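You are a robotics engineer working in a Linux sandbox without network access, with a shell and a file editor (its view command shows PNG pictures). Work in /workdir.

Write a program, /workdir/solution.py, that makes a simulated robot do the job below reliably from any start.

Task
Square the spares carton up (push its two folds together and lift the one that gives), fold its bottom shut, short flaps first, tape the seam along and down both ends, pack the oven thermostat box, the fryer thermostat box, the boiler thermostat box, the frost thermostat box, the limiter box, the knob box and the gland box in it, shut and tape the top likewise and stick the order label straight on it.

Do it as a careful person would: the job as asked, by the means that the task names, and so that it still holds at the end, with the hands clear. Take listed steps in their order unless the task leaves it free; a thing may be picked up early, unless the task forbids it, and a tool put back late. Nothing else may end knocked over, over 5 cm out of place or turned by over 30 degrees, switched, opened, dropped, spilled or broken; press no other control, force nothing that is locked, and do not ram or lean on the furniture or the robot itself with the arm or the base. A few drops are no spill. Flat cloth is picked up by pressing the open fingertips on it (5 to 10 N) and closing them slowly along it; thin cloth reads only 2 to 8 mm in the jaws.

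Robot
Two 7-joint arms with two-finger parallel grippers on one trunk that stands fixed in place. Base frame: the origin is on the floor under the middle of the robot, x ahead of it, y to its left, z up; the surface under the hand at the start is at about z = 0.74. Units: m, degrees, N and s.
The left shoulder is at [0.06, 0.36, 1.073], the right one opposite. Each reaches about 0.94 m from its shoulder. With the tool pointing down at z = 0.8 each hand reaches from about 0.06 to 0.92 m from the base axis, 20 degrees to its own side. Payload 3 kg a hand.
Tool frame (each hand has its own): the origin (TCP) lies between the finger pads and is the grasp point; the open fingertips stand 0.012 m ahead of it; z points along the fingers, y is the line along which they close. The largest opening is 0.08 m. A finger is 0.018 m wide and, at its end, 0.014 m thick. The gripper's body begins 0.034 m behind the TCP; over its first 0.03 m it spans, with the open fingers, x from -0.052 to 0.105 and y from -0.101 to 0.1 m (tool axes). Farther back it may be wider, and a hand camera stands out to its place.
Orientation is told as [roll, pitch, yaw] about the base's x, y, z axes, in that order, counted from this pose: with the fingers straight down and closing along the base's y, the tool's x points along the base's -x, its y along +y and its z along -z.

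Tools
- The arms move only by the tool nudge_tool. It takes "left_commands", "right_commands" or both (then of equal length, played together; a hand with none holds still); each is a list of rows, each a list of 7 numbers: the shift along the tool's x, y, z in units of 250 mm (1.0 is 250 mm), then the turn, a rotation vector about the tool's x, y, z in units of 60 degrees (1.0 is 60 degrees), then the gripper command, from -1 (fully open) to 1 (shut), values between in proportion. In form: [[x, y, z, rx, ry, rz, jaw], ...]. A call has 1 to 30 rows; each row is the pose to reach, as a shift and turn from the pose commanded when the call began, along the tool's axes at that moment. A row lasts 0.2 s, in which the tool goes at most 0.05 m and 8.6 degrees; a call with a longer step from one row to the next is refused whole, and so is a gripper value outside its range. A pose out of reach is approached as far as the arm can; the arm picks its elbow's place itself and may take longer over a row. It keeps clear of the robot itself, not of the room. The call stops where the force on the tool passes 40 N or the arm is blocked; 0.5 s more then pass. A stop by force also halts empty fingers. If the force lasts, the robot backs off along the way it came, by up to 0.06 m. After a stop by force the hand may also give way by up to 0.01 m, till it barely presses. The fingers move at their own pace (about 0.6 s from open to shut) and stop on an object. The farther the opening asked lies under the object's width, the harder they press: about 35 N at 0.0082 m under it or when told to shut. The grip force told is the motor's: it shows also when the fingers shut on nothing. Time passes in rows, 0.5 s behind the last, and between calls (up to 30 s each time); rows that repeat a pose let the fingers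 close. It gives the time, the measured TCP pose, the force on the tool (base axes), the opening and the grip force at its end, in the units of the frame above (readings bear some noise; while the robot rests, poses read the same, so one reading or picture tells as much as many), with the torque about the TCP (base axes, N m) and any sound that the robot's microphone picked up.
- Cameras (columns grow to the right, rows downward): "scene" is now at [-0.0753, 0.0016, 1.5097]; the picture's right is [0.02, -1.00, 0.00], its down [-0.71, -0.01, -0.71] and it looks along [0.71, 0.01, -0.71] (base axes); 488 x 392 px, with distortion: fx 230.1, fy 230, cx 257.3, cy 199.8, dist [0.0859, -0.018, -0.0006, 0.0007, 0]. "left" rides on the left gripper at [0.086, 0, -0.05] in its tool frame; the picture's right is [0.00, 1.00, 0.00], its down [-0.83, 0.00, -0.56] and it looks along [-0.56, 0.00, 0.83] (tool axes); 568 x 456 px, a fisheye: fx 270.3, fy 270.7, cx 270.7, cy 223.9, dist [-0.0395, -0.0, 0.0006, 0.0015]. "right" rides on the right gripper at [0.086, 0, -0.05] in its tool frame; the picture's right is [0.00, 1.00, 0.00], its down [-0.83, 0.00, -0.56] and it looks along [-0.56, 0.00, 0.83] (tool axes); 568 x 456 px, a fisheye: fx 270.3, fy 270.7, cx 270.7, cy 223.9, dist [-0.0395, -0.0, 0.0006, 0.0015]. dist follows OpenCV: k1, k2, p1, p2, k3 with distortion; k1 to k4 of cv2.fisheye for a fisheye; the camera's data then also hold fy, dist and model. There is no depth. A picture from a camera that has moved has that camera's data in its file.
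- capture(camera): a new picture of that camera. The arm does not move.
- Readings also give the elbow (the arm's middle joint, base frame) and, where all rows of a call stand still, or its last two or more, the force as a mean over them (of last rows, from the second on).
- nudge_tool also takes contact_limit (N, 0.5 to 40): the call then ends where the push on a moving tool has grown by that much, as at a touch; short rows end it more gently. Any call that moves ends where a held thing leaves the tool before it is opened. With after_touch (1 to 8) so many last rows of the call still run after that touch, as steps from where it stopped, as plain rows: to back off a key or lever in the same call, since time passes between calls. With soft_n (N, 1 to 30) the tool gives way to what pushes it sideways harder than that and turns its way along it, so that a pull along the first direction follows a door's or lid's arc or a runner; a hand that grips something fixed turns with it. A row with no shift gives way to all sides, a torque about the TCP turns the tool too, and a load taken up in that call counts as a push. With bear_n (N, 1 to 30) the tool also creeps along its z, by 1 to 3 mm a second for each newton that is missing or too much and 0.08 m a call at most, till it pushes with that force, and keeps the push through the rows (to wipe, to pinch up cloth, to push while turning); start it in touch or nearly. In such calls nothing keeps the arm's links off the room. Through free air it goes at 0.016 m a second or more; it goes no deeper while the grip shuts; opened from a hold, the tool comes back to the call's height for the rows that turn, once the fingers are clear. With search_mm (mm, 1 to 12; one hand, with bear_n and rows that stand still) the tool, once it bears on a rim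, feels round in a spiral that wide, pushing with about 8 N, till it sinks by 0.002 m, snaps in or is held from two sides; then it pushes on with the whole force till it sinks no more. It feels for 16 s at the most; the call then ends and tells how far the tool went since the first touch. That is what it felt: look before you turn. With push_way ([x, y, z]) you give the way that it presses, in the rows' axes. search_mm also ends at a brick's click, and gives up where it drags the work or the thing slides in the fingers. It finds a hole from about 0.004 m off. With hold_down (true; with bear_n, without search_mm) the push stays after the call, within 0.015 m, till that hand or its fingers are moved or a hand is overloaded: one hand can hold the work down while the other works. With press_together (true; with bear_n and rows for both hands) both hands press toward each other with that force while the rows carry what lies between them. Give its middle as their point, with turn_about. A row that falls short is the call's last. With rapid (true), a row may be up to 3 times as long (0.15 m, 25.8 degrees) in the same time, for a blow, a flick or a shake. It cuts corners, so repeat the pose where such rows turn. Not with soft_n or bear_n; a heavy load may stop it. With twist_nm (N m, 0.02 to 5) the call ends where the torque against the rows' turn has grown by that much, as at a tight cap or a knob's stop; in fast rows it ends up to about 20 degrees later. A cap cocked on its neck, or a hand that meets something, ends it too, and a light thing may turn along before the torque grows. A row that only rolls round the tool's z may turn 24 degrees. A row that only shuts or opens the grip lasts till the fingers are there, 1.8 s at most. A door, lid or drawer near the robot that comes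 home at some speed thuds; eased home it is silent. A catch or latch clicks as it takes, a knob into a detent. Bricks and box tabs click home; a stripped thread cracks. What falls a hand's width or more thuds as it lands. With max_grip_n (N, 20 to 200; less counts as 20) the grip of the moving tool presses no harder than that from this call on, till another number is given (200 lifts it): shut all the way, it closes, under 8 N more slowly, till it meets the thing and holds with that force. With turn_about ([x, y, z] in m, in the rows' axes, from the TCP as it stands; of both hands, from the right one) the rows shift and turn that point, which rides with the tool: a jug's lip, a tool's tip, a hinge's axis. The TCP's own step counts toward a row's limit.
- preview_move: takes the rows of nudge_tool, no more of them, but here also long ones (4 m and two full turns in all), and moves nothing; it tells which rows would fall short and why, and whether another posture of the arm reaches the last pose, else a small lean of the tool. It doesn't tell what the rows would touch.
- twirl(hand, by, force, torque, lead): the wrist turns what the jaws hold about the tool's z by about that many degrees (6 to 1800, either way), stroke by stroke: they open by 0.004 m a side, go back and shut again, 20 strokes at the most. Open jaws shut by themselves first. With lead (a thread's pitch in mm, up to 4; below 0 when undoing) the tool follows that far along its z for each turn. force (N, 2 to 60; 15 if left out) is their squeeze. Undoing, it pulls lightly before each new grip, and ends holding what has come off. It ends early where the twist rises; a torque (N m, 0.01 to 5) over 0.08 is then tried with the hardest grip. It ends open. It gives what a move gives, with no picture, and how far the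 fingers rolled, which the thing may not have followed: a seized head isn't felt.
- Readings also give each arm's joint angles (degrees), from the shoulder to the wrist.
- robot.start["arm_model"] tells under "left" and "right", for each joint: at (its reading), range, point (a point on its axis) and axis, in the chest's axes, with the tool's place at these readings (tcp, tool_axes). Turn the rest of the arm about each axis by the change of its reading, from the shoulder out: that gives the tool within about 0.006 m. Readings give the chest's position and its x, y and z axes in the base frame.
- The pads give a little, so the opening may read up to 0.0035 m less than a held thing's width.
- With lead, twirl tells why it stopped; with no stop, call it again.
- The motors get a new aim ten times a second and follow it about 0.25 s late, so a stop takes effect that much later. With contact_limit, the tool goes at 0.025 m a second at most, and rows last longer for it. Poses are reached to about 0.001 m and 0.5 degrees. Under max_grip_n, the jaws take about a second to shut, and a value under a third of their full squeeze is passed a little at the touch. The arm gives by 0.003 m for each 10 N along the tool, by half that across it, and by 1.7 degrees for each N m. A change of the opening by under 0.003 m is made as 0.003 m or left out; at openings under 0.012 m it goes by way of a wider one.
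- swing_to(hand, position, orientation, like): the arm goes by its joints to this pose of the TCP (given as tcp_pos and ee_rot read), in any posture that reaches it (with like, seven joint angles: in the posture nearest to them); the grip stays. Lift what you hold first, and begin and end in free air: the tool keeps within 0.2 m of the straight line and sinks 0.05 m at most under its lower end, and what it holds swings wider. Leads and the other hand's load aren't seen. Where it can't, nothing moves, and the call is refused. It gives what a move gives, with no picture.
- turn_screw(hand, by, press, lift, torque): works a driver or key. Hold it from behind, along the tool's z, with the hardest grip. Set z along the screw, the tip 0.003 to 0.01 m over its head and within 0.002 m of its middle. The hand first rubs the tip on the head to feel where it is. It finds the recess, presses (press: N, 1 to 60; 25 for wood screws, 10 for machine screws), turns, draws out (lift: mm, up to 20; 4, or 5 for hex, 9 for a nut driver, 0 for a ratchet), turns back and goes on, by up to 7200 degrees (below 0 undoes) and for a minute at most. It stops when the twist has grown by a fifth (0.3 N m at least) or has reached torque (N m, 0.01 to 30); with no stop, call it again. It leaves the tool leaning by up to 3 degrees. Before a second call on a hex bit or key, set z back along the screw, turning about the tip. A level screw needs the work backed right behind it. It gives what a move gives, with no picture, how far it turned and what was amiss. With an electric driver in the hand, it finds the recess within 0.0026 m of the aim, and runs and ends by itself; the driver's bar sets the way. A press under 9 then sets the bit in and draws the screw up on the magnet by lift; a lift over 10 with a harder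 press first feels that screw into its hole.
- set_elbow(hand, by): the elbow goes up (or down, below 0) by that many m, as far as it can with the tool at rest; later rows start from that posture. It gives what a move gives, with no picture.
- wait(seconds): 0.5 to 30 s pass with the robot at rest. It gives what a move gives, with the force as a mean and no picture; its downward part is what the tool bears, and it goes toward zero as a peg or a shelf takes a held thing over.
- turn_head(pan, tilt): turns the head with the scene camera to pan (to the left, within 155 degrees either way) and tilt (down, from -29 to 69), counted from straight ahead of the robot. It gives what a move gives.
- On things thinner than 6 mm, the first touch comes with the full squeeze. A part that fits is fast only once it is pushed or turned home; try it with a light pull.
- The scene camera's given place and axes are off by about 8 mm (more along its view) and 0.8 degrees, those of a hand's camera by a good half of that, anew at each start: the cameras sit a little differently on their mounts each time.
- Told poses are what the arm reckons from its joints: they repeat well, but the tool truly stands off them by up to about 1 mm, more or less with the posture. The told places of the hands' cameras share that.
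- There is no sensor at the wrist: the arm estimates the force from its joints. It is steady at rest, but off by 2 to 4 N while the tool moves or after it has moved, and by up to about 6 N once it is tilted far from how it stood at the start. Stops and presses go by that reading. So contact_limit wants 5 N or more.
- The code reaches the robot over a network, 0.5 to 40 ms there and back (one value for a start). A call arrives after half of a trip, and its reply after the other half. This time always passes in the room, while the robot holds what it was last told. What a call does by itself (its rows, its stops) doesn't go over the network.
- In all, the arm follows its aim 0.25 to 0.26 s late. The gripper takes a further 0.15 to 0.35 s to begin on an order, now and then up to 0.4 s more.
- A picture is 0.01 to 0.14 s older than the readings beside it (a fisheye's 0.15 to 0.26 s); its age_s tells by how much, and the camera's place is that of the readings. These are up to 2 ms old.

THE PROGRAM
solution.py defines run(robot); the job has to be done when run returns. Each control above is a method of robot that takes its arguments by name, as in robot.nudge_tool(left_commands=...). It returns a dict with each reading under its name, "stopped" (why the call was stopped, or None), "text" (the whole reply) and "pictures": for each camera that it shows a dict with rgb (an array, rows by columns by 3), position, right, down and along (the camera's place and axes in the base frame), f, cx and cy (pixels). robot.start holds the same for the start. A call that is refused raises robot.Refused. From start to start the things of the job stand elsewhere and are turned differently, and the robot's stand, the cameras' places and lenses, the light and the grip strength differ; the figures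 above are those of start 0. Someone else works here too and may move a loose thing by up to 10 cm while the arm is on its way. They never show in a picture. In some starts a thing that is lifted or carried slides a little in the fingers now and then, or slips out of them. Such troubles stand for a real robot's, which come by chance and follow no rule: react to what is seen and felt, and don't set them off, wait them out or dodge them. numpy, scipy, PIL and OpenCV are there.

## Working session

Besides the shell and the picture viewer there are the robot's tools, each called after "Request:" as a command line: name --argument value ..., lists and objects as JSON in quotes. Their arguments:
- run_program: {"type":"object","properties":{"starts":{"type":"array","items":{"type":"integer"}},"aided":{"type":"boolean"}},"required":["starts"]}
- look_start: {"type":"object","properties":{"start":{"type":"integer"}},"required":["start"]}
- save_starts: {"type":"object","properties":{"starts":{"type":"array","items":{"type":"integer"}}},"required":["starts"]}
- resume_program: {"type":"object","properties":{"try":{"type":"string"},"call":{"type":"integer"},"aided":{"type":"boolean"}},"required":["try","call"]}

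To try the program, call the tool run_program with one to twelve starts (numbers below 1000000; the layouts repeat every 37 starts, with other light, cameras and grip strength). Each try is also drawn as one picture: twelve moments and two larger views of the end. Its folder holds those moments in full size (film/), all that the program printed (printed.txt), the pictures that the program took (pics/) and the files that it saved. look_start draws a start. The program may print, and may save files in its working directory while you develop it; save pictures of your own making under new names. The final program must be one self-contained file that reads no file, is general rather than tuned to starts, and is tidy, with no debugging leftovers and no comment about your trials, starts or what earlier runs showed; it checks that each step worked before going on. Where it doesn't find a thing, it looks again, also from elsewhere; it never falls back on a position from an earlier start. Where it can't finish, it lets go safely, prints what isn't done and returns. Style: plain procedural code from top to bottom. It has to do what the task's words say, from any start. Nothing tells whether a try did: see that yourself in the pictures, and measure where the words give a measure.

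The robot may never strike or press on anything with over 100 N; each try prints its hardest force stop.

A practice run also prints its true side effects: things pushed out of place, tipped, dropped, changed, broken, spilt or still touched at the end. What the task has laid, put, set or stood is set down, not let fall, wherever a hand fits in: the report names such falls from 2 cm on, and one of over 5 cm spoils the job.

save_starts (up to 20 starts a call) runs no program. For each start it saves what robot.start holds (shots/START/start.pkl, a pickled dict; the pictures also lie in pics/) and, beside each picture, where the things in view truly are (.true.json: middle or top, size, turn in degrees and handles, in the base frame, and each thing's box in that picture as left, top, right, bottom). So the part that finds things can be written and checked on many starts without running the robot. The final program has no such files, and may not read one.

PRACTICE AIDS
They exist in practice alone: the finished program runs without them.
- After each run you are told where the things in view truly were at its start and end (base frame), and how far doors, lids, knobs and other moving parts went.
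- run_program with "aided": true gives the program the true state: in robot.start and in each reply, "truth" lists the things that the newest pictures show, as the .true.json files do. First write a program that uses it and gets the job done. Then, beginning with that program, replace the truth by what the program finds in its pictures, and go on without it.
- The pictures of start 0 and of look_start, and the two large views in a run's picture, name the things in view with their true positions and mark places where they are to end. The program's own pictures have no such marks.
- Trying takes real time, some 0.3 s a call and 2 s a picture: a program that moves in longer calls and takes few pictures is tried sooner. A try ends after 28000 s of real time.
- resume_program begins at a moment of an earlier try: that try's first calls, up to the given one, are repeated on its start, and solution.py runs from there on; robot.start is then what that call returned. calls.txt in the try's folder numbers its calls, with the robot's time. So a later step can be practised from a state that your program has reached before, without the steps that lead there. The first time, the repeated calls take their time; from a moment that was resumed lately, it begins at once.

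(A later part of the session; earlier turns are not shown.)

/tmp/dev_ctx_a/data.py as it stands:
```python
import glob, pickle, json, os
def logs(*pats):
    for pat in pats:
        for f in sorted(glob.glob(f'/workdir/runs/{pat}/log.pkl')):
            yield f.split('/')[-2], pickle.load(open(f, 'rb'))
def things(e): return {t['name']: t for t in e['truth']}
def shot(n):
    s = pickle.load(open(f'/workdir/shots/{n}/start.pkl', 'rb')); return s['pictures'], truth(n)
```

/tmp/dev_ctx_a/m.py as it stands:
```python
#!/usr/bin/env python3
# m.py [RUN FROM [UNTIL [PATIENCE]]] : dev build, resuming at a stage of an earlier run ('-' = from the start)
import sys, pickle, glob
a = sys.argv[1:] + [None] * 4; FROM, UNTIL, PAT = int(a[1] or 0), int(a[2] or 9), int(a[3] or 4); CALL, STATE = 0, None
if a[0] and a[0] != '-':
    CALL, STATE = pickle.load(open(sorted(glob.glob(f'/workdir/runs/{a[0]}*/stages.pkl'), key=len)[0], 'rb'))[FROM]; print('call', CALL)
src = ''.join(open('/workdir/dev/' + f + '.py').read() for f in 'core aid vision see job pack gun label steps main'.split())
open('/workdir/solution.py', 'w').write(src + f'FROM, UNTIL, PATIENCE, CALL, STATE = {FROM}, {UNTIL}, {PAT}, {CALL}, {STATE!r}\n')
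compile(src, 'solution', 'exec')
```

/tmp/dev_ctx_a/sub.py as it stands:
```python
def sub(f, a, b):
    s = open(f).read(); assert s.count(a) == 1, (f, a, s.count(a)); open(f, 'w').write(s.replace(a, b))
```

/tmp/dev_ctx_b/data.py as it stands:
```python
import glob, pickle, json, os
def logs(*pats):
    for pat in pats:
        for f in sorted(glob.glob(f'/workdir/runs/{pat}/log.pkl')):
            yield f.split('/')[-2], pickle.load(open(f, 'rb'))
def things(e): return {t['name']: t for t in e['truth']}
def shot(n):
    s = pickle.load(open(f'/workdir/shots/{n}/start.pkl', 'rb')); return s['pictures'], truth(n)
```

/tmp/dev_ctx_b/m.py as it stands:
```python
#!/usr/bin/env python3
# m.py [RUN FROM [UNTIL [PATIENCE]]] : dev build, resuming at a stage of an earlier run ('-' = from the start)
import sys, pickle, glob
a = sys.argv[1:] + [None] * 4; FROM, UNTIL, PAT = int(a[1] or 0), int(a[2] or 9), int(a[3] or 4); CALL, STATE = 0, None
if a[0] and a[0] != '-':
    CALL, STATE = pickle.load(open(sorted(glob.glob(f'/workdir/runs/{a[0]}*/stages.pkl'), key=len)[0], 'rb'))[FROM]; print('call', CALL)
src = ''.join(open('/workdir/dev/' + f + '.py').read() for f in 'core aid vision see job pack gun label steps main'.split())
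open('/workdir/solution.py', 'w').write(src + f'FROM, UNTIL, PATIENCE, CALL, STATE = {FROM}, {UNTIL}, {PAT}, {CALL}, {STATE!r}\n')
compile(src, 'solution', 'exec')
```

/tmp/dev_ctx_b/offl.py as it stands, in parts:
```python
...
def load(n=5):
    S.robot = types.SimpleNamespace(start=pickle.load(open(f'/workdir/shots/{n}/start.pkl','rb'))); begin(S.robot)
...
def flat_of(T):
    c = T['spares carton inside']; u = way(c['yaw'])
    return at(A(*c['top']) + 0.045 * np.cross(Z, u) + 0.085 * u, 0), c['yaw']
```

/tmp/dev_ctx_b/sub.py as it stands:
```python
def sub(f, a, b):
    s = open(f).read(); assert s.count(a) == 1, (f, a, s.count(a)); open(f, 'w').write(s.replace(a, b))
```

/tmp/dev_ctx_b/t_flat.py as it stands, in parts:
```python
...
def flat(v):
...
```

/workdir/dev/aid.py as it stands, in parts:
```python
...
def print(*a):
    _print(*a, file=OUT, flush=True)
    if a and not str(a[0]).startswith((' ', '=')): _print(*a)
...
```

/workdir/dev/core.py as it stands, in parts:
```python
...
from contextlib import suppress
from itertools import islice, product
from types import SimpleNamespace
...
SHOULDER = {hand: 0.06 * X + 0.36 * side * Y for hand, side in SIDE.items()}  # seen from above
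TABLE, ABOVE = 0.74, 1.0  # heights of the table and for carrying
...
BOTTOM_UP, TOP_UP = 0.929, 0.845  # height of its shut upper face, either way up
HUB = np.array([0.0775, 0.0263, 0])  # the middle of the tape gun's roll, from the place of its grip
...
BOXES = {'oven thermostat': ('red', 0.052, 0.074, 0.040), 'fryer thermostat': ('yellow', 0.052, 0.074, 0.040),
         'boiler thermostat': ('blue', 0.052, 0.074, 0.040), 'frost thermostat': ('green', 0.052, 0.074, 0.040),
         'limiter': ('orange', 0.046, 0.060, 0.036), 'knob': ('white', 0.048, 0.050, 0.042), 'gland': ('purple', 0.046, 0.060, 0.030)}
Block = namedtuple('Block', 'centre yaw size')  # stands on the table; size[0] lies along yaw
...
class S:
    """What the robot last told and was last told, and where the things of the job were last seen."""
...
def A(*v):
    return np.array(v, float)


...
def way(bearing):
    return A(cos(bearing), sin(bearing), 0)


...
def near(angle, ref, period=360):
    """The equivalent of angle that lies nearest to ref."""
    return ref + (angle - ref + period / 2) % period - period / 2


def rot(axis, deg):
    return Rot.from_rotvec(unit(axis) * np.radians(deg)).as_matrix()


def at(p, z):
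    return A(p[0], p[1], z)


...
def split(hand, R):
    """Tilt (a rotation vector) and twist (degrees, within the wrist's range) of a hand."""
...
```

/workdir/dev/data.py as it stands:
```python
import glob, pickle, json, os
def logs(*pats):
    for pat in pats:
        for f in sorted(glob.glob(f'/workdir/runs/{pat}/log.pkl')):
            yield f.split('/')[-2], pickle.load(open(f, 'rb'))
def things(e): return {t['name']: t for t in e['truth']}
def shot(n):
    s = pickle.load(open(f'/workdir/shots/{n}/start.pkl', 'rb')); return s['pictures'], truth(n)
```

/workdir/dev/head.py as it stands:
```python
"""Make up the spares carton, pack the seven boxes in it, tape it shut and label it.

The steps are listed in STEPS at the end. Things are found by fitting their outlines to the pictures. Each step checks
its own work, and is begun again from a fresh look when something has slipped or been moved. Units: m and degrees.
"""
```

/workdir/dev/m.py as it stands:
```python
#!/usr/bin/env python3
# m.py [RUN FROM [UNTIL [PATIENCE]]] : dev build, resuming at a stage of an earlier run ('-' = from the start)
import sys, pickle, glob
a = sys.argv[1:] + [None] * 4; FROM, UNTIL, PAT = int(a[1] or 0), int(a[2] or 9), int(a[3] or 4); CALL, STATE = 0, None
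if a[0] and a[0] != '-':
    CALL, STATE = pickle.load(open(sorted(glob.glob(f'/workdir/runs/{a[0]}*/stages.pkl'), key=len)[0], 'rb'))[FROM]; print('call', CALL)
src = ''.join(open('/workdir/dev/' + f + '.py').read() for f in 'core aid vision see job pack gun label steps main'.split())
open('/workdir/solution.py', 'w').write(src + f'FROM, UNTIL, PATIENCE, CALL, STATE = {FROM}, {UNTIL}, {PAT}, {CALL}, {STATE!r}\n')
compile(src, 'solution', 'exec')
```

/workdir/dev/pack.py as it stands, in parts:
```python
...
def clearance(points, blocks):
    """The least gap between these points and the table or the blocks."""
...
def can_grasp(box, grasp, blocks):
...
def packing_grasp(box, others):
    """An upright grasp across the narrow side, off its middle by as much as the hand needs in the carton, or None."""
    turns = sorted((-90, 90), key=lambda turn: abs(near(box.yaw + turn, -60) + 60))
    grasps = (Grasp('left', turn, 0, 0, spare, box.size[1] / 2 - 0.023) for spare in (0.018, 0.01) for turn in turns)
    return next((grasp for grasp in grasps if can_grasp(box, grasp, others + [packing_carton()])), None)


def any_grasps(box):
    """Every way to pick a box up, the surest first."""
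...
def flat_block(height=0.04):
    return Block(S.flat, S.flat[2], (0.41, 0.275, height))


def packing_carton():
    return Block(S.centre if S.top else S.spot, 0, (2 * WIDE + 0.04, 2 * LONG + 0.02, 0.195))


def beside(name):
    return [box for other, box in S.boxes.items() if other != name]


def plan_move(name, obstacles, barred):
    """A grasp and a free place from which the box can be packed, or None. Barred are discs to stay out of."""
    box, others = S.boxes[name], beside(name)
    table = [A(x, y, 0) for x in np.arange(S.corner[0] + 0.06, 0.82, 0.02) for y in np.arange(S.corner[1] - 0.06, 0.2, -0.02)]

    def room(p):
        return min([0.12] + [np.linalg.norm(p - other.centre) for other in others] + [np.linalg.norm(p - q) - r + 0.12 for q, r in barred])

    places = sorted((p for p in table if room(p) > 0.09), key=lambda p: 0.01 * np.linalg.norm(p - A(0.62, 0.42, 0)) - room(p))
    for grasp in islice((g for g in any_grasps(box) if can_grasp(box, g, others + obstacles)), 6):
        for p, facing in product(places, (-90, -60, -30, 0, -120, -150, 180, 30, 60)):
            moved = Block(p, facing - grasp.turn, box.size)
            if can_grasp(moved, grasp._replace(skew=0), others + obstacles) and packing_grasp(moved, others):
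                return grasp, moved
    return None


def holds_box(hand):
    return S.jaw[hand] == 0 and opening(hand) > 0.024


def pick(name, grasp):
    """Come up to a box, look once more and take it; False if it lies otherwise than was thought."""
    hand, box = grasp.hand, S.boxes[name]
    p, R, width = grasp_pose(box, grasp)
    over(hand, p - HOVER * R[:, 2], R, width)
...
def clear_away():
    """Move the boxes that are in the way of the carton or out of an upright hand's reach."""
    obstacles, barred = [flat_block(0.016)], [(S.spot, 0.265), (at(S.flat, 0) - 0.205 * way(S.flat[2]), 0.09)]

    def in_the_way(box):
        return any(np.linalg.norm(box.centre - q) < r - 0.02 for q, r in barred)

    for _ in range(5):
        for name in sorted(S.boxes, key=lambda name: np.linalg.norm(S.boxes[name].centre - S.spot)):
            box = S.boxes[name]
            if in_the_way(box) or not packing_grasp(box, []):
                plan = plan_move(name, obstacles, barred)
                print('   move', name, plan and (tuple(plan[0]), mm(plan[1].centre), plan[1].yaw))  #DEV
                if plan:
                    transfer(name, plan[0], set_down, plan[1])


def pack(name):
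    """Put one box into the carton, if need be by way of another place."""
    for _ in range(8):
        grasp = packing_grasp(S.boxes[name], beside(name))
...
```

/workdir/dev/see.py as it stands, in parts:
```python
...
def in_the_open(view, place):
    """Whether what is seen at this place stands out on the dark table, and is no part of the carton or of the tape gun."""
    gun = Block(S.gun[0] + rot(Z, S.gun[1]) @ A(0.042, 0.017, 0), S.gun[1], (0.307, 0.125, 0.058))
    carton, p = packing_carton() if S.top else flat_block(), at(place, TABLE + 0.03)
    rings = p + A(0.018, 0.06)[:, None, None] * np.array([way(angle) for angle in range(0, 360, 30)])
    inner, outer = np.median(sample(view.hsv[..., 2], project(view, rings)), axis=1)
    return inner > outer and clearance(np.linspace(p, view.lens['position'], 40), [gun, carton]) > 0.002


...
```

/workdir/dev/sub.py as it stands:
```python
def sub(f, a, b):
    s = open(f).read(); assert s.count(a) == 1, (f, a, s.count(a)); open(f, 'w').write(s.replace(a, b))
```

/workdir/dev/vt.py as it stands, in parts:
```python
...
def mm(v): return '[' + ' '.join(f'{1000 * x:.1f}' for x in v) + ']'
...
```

```bash
cd /workdir/dev; cat > t_plan.py <<'E'
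# simulate clear_away + pack with perfect transfers on shuffled layouts
import sys
__name__0=__name__
exec(open('/workdir/dev/vt.py').read())
from multiprocessing import Pool
LAY=pickle.load(open('/workdir/dev/lay.pkl','rb'))
def scene(n,seed):
    T=LAY[n]; rng=np.random.default_rng(1000*seed+n); load(n)
    m,yaw=flat_of(T); S.flat=A(*m[:2],yaw); S.top=None; S.corner=A(min(0.505,m[0]-0.13)+rng.uniform(-.005,.005),0.59+rng.uniform(-.005,.005),0)
    g=T.get('red tape gun') or {'centre':[0.72,-0.33,0],'yaw':0}; S.gun=(at(A(*g['centre'])+rot(Z,g['yaw'])@A(-0.042,-0.017,0),0),g['yaw'])
    l=T.get('order label') or {'centre':[0.7,-0.5,0],'yaw':-90}; S.label=(at(l['centre'],0),near(l['yaw']+90,0,180))
    S.spot=S.centre=A(0.635,max(-0.01,S.gun[0][1]+0.31),0); S.yaw=90
    B={k:Block(at(T[k+' box']['centre'],0)+at(rng.normal(0,0.002,2),0),T[k+' box']['yaw']+rng.normal(0,1),BOXES[k][1:]) for k in BOXES}
    gun=Block(S.gun[0] + rot(Z, S.gun[1]) @ A(0.042, 0.017, 0), S.gun[1], (0.307, 0.125, 0.058))
    if seed>=10:
        k=list(B)[rng.integers(7)]
        for _ in range(500):
            c=A(rng.uniform(0.76,0.93),rng.uniform(-0.12,0.2),0); nb=B[k]._replace(centre=c,yaw=rng.uniform(0,180))
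            pts=at(c,0.76)+0.055*np.array([way(a) for a in range(0,360,30)])
            if clearance(pts,[x for j,x in B.items() if j!=k]+[flat_block(),gun])>0.003 and min(np.linalg.norm(c[:2]-(0.06,s)) for s in (0.36,-0.36))<0.885: B[k]=nb; break
    S.boxes=B
def one(job):
    global transfer
    n,seed=job; scene(n,seed); moves=[]; t0=time.time(); B0=dict(S.boxes)
    def transfer(name,grasp,put,*where):
        if put is stow: del S.boxes[name]
        else: S.boxes[name]=where[0]; moves.append((name[:3],grasp.hand[0],grasp.lean,mm(where[0].centre[:2])))
    clear_away(); left=[k for k,b in S.boxes.items() if np.linalg.norm(b.centre-S.spot)<0.245]
    S.top=TOP_UP; bad=None
    for name in BOXES:
        try: pack(name)
        except Trouble as e:
            b=S.boxes[name]; S.top=None; anyg=any(can_grasp(b,g,[flat_block(0.016)]) for g in any_grasps(b)); bad=(name,mm(b.centre[:2]),round(b.yaw),'grasp' if anyg else 'NO GRASP'); break
    return n,seed,len(moves),round(time.time()-t0),left,bad,[m for m in moves if m[1]=='r' or float(m[3][1:-1].split()[1])<200]
if __name__0=='__main__':
    jobs=eval(sys.argv[1])
    with Pool(2) as P:
        R=P.map(one,jobs,1)
    for r in R:
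        if r[4] or r[5] or len(sys.argv)>2: print(*r)
    print(len(R),'bad',sum(bool(r[5]) for r in R),'in way',sum(bool(r[4]) for r in R),'moves',np.mean([r[2] for r in R]),'time',max(r[3] for r in R))
E
time python3 t_plan.py "[(n,s) for n in (12,16,35,7,24,10) for s in range(3)]+[(n,10) for n in range(37)]"
```

```text
24 2 2 29 [] ('gland', '[898.8 109.0]', 139, 'grasp') []
1 10 1 41 ['boiler thermostat'] ('boiler thermostat', '[838.3 -84.6]', 9, 'grasp') []
11 10 3 25 ['oven thermostat'] ('oven thermostat', '[858.7 -81.3]', 21, 'grasp') []
13 10 6 2 ['fryer thermostat'] None []
14 10 1 9 [] ('knob', '[887.3 -99.8]', 37, 'grasp') []
24 10 2 33 [] ('fryer thermostat', '[895.8 -99.2]', 161, 'grasp') []
27 10 0 7 ['oven thermostat'] ('oven thermostat', '[862.1 -70.9]', 128, 'grasp') []
55 bad 6 in way 4 moves 2.4545454545454546 time 41
real	2m26.828s
user	4m40.577s
sys	0m0.157s
```

```bash
cd /workdir/dev; grep -n "gun = Block" -A3 see.py; PYTHONPATH=. python3 - <<'E'
from sub import sub
s=open('pack.py').read()
a=s.index('def plan_move'); b=s.index('def holds_box')
s=s[:a]+'''def plan_move(name, obstacles, barred):
    """A grasp and a free place for a box, or None: a place outside the barred discs from which it can be packed,
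    or else one from which the left hand has less far to reach for it."""
    box, others = S.boxes[name], beside(name)
    table = [A(x, y, 0) for x in np.arange(S.corner[0] + 0.06, 0.86, 0.02) for y in np.arange(S.corner[1] - 0.06, -0.1, -0.02)]
    ring = at(0 * X, TABLE + 0.005) + 0.055 * np.array([way(angle) for angle in range(0, 360, 30)])

    def room(p):
        return min([0.12] + [np.linalg.norm(p - other.centre) for other in others] + [np.linalg.norm(p - q) - r + 0.12 for q, r in barred])

    def reach(p):
        return np.linalg.norm(p - SHOULDER['left'])

    grasps = list(islice((g for g in any_grasps(box) if can_grasp(box, g, others + obstacles)), 6))
    places = sorted((p for p in table if p[1] > 0.2 and room(p) > 0.09), key=lambda p: 0.01 * np.linalg.norm(p - A(0.62, 0.42, 0)) - room(p))
    halts = sorted((p for p in table if reach(p) < reach(box.centre) - 0.04 and clearance(p + ring, others + obstacles) > 0), key=reach)
    for spots in (places, halts):
        for grasp, p, facing in product(grasps, spots, (-90, -60, -30, 0, -120, -150, 180, 30, 60)):
            moved = Block(p, facing - grasp.turn, box.size)
            if can_grasp(moved, grasp._replace(skew=0), others + obstacles) and (spots is halts or packing_grasp(moved, others)):
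                return grasp, moved
    return None


'''+s[b:]
open('pack.py','w').write(s)
sub('pack.py','''def packing_carton():''','''def gun_block():
    return Block(S.gun[0] + rot(Z, S.gun[1]) @ A(0.042, 0.017, 0), S.gun[1], (0.307, 0.125, 0.058))


def packing_carton():''')
sub('pack.py','obstacles, barred = [flat_block(0.016)], [','obstacles, barred = [flat_block(0.016), gun_block()], [')
sub('see.py','''    gun = Block(S.gun[0] + rot(Z, S.gun[1]) @ A(0.042, 0.017, 0), S.gun[1], (0.307, 0.125, 0.058))
''','')
sub('see.py','40), [gun, carton])','40), [gun_block(), carton])')
E
time python3 t_plan.py "[(n,s) for n in (12,16,35,7,24,10) for s in range(3)]+[(n,10) for n in range(37)]"
```

```text
134:    gun = Block(S.gun[0] + rot(Z, S.gun[1]) @ A(0.042, 0.017, 0), S.gun[1], (0.307, 0.125, 0.058))
135-    carton, p = packing_carton() if S.top else flat_block(), at(place, TABLE + 0.03)
136-    rings = p + A(0.018, 0.06)[:, None, None] * np.array([way(angle) for angle in range(0, 360, 30)])
137-    inner, outer = np.median(sample(view.hsv[..., 2], project(view, rings)), axis=1)
1 10 1 43 ['boiler thermostat'] ('boiler thermostat', '[838.3 -84.6]', 9, 'grasp') []
24 10 2 18 [] ('fryer thermostat', '[895.8 -99.2]', 161, 'grasp') []
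55 bad 2 in way 1 moves 2.5272727272727273 time 43
real	3m2.186s
user	5m50.240s
sys	0m0.222s
```

```bash
cd /workdir/dev; cat > /tmp/a.py <<'E'
__name__='x'
exec(open('/workdir/dev/t_plan.py').read())
for n,name in ((1,'boiler thermostat'),(24,'fryer thermostat')):
    scene(n,10); b=S.boxes[name]; print(n,S.flat,S.gun,b)
    print({k[:3]:mm(x.centre[:2]) for k,x in S.boxes.items()})
    for obs in ([flat_block(0.016)],[flat_block(0.016),gun_block()]):
        print([tuple(g) for g in any_grasps(b) if can_grasp(b,g,beside(name)+obs)][:14])
E
python3 /tmp/a.py; python3 t_plan.py "[(12,s) for s in range(4)]+[(11,10),(14,10),(27,10),(24,2)]" v
```

```text
1 [   0.673    0.089 -108.   ] (array([ 0.742, -0.295,  0.   ]), -8.0) Block(centre=array([ 0.838, -0.085,  0.   ]), yaw=8.877193469598524, size=(0.052, 0.074, 0.04))
{'ove': '[568.5 393.8]', 'fry': '[628.4 488.5]', 'boi': '[838.3 -84.6]', 'fro': '[519.4 245.9]', 'lim': '[859.6 479.3]', 'kno': '[744.6 502.5]', 'gla': '[729.8 402.6]'}
[('right', 0, 15, 0, 0.018, 0), ('right', 0, 15, 0, 0.008, 0), ('right', 180, -15, 0, 0.018, 0), ('right', 180, -15, 0, 0.008, 0), ('right', -90, -45, -12, 0.018, 0), ('right', -90, -28, -12, 0.018, -0.011), ('right', 90, 28, -12, 0.018, 0.011), ('right', 0, 15, 0, 0.004, 0), ('right', 180, -15, 0, 0.004, 0), ('right', 90, 28, -24, 0.018, 0), ('right', 90, 33, -12, 0.018, 0.011), ('right', -90, -56, -12, 0.018, 0), ('right', 0, 28, 0, 0.018, 0), ('right', 0, 28, 0, 0.008, 0)]
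[('right', 0, 15, 0, 0.018, 0), ('right', 0, 15, 0, 0.008, 0), ('right', 180, -15, 0, 0.018, 0), ('right', 180, -15, 0, 0.008, 0), ('right', -90, -45, -12, 0.018, 0), ('right', -90, -28, -12, 0.018, -0.011), ('right', 0, 15, 0, 0.004, 0), ('right', 180, -15, 0, 0.004, 0), ('right', 90, 28, -24, 0.018, 0), ('right', -90, -56, -12, 0.018, 0), ('right', 0, 28, 0, 0.018, 0), ('right', 0, 28, 0, 0.008, 0), ('right', 180, -28, 0, 0.018, 0), ('right', 180, -28, 0, 0.008, 0)]
24 [  0.685   0.085 -90.   ] (array([ 0.662, -0.242,  0.   ]), 0.0) Block(centre=array([ 0.896, -0.099,  0.   ]), yaw=161.1745616476199, size=(0.052, 0.074, 0.04))
{'ove': '[585.9 365.7]', 'fry': '[895.8 -99.2]', 'boi': '[776.3 340.8]', 'fro': '[591.4 492.9]', 'lim': '[805.2 530.9]', 'kno': '[887.0 195.7]', 'gla': '[901.3 110.4]'}
[('right', 0, -45, 0, 0.018, 0), ('right', 0, -45, 0, 0.008, 0), ('right', -90, 33, -24, 0.018, 0.011), ('right', 0, -45, 0, 0.004, 0), ('right', -90, 33, -12, 0.018, 0.026), ('right', 0, -56, 0, 0.008, 0), ('right', 0, -56, 0, 0.004, 0), ('right', -90, 28, -24, 0.018, 0.02), ('right', 0, -45, 0, 0.018, -0.011), ('right', 0, -45, 0, 0.008, -0.011), ('right', -90, 33, -24, 0.018, 0.02), ('right', 0, -45, 0, 0.004, -0.011), ('right', -90, 33, -24, 0.008, 0.011), ('right', 0, -45, 0, 0.018, -0.02)]
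[]
12 0 3 9 [] None [('boi', 'r', -45, '[562.5 234.5]')]
12 1 3 9 [] None [('boi', 'r', -56, '[563.1 352.8]')]
12 2 3 9 [] None [('boi', 'r', -45, '[562.4 365.7]')]
12 3 4 10 [] None [('boi', 'r', -56, '[561.9 227.7]')]
11 10 5 8 [] None [('ove', 'r', 28, '[605.0 293.7]')]
14 10 2 4 [] None [('kno', 'r', 28, '[561.3 353.7]')]
27 10 2 3 [] None [('ove', 'r', 28, '[622.7 225.4]')]
24 2 3 10 [] None []
8 bad 0 in way 0 moves 3.125 time 10
```

```bash
cd /workdir/dev; cp old/135/see.py see.py; PYTHONPATH=. python3 - <<'E'
from sub import sub
s=open('old/135/pack.py').read()
a=s.index('def plan_move'); b=s.index('def holds_box')
s=s[:a]+'''def plan_move(name, obstacles, barred):
    """A grasp and a free place for a box, or None: a place outside the barred discs from which it can be packed,
    or else a halt on the way at which the left hand has less far to reach for it."""
    box, others, grasps = S.boxes[name], beside(name), {}
    table = [A(x, y, 0) for x in np.arange(S.corner[0] + 0.06, 0.86, 0.02) for y in np.arange(S.corner[1] - 0.06, -0.1, -0.02)]
    ring = np.array([at(0.055 * way(angle), TABLE + 0.005) for angle in range(0, 360, 30)])

    def room(p):
        return min([0.12] + [np.linalg.norm(p - other.centre) for other in others] + [np.linalg.norm(p - q) - r + 0.12 for q, r in barred])

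    def reach(p):
        return np.linalg.norm(p - SHOULDER['left'])

    for grasp in any_grasps(box):
        if len(grasps) < 6 and grasp[:3] not in grasps and can_grasp(box, grasp, others + obstacles):
            grasps[grasp[:3]] = grasp
    places = sorted((p for p in table if p[1] > 0.2 and room(p) > 0.09), key=lambda p: 0.01 * np.linalg.norm(p - A(0.62, 0.42, 0)) - room(p))
    halts = sorted((p for p in table if reach(p) < reach(box.centre) - 0.04 and clearance(p + ring, others + obstacles) > 0), key=reach)
    for grasp, spots in product(grasps.values(), (places, halts)):
        for p, facing in product(spots, (-90, -60, -30, 0, -120, -150, 180, 30, 60)):
            moved = Block(p, facing - grasp.turn, box.size)
            if can_grasp(moved, grasp._replace(skew=0), others + obstacles) and (spots is halts or packing_grasp(moved, others)):
                return grasp, moved
    return None


'''+s[b:]
open('pack.py','w').write(s)
sub('pack.py','''    obstacles, barred = [flat_block(0.016)], [(S.spot, 0.265), (at(S.flat, 0) - 0.205 * way(S.flat[2]), 0.09)]
''','''    obstacles = [flat_block(0.016), Block(S.gun[0] + rot(Z, S.gun[1]) @ HUB, S.gun[1], (0.1, 0.1, 0.058))]
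    barred = [(S.spot, 0.265), (at(S.flat, 0) - 0.205 * way(S.flat[2]), 0.09)]
''')
sub('head.py','from itertools import islice, product','from itertools import product') if 'islice' in open('head.py').read() else sub('core.py','from itertools import islice, product','from itertools import product')
E
grep -n islice *.py | grep -v "^sol_"; time python3 t_plan.py "[(n,s) for n in (12,16,24) for s in range(3)]+[(n,10) for n in range(37)]" v | awk 'length($0)>24'
```

```text
12 0 3 12 [] None [('boi', 'r', -45, '[562.5 234.5]')]
12 1 3 12 [] None [('boi', 'r', -56, '[563.1 352.8]')]
12 2 3 15 [] None [('boi', 'r', -45, '[562.4 365.7]')]
1 10 1 63 ['boiler thermostat'] ('boiler thermostat', '[838.3 -84.6]', 9, 'grasp') []
7 10 3 12 [] None [('gla', 'r', -28, '[628.2 245.5]')]
11 10 5 13 [] None [('ove', 'r', 28, '[605.0 293.7]')]
14 10 2 10 [] None [('kno', 'r', 28, '[561.3 353.7]')]
18 10 3 13 [] None [('kno', 'r', 15, '[787.6 48.1]')]
20 10 3 6 [] None [('kno', 'r', -45, '[601.1 254.8]')]
24 10 2 70 [] ('fryer thermostat', '[895.8 -99.2]', 161, 'grasp') []
26 10 4 22 [] None [('lim', 'r', -28, '[689.2 225.6]')]
27 10 2 4 [] None [('ove', 'r', 28, '[622.7 225.4]')]
28 10 3 17 [] None [('gla', 'r', -28, '[842.5 13.1]')]
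29 10 4 14 [] None [('gla', 'r', 28, '[521.5 294.8]')]
34 10 4 32 [] None [('lim', 'r', -45, '[625.7 290.1]')]
46 bad 2 in way 1 moves 2.5217391304347827 time 70
real	5m7.714s
user	8m55.881s
sys	0m0.270s
```

```bash
cd /workdir/dev; PYTHONPATH=. python3 - <<'E'
from sub import sub
sub('pack.py','''                    transfer(name, plan[0], set_down, plan[1])


def pack(''','''                    transfer(name, plan[0], set_down, plan[1])
                elif box.centre[1] < 0.1:
                    barred[2:] = [(A(0.57, 0.3, 0), 0.15)]  # make room where both hands reach


def pack(''')
E
time python3 t_plan.py "[(1,10),(24,10)]+[(n,11) for n in range(37)]" v | awk 'length($0)>24'
```

```text
1 10 4 26 [] None [('boi', 'r', -45, '[567.1 351.3]')]
24 10 5 36 [] None [('fry', 'r', -45, '[560.2 350.7]')]
0 11 2 7 [] None [('ove', 'r', 28, '[626.4 294.4]')]
5 11 5 26 [] None [('gla', 'r', -45, '[848.2 26.6]')]
7 11 3 8 [] None [('fry', 'r', 28, '[680.1 249.5]')]
8 11 2 8 [] None [('fro', 'r', 33, '[539.9 287.4]')]
14 11 4 11 [] None [('fro', 'r', -45, '[702.0 250.5]')]
22 11 2 32 [] ('gland', '[901.1 -101.5]', 122, 'grasp') []
24 11 5 23 [] None [('lim', 'r', -45, '[565.2 352.1]')]
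26 11 4 10 [] None [('fro', 'r', 15, '[560.0 313.8]')]
35 11 5 14 [] None [('kno', 'r', 28, '[595.9 290.8]')]
39 bad 1 in way 0 moves 2.8461538461538463 time 36
real	3m27.648s
user	6m22.512s
sys	0m0.337s
```

```bash
cd /workdir/dev
./b.py; ./m.py - 0 9 4
```

```text
unused set()
1710 lines; longest 141 ; over 140: 1
```

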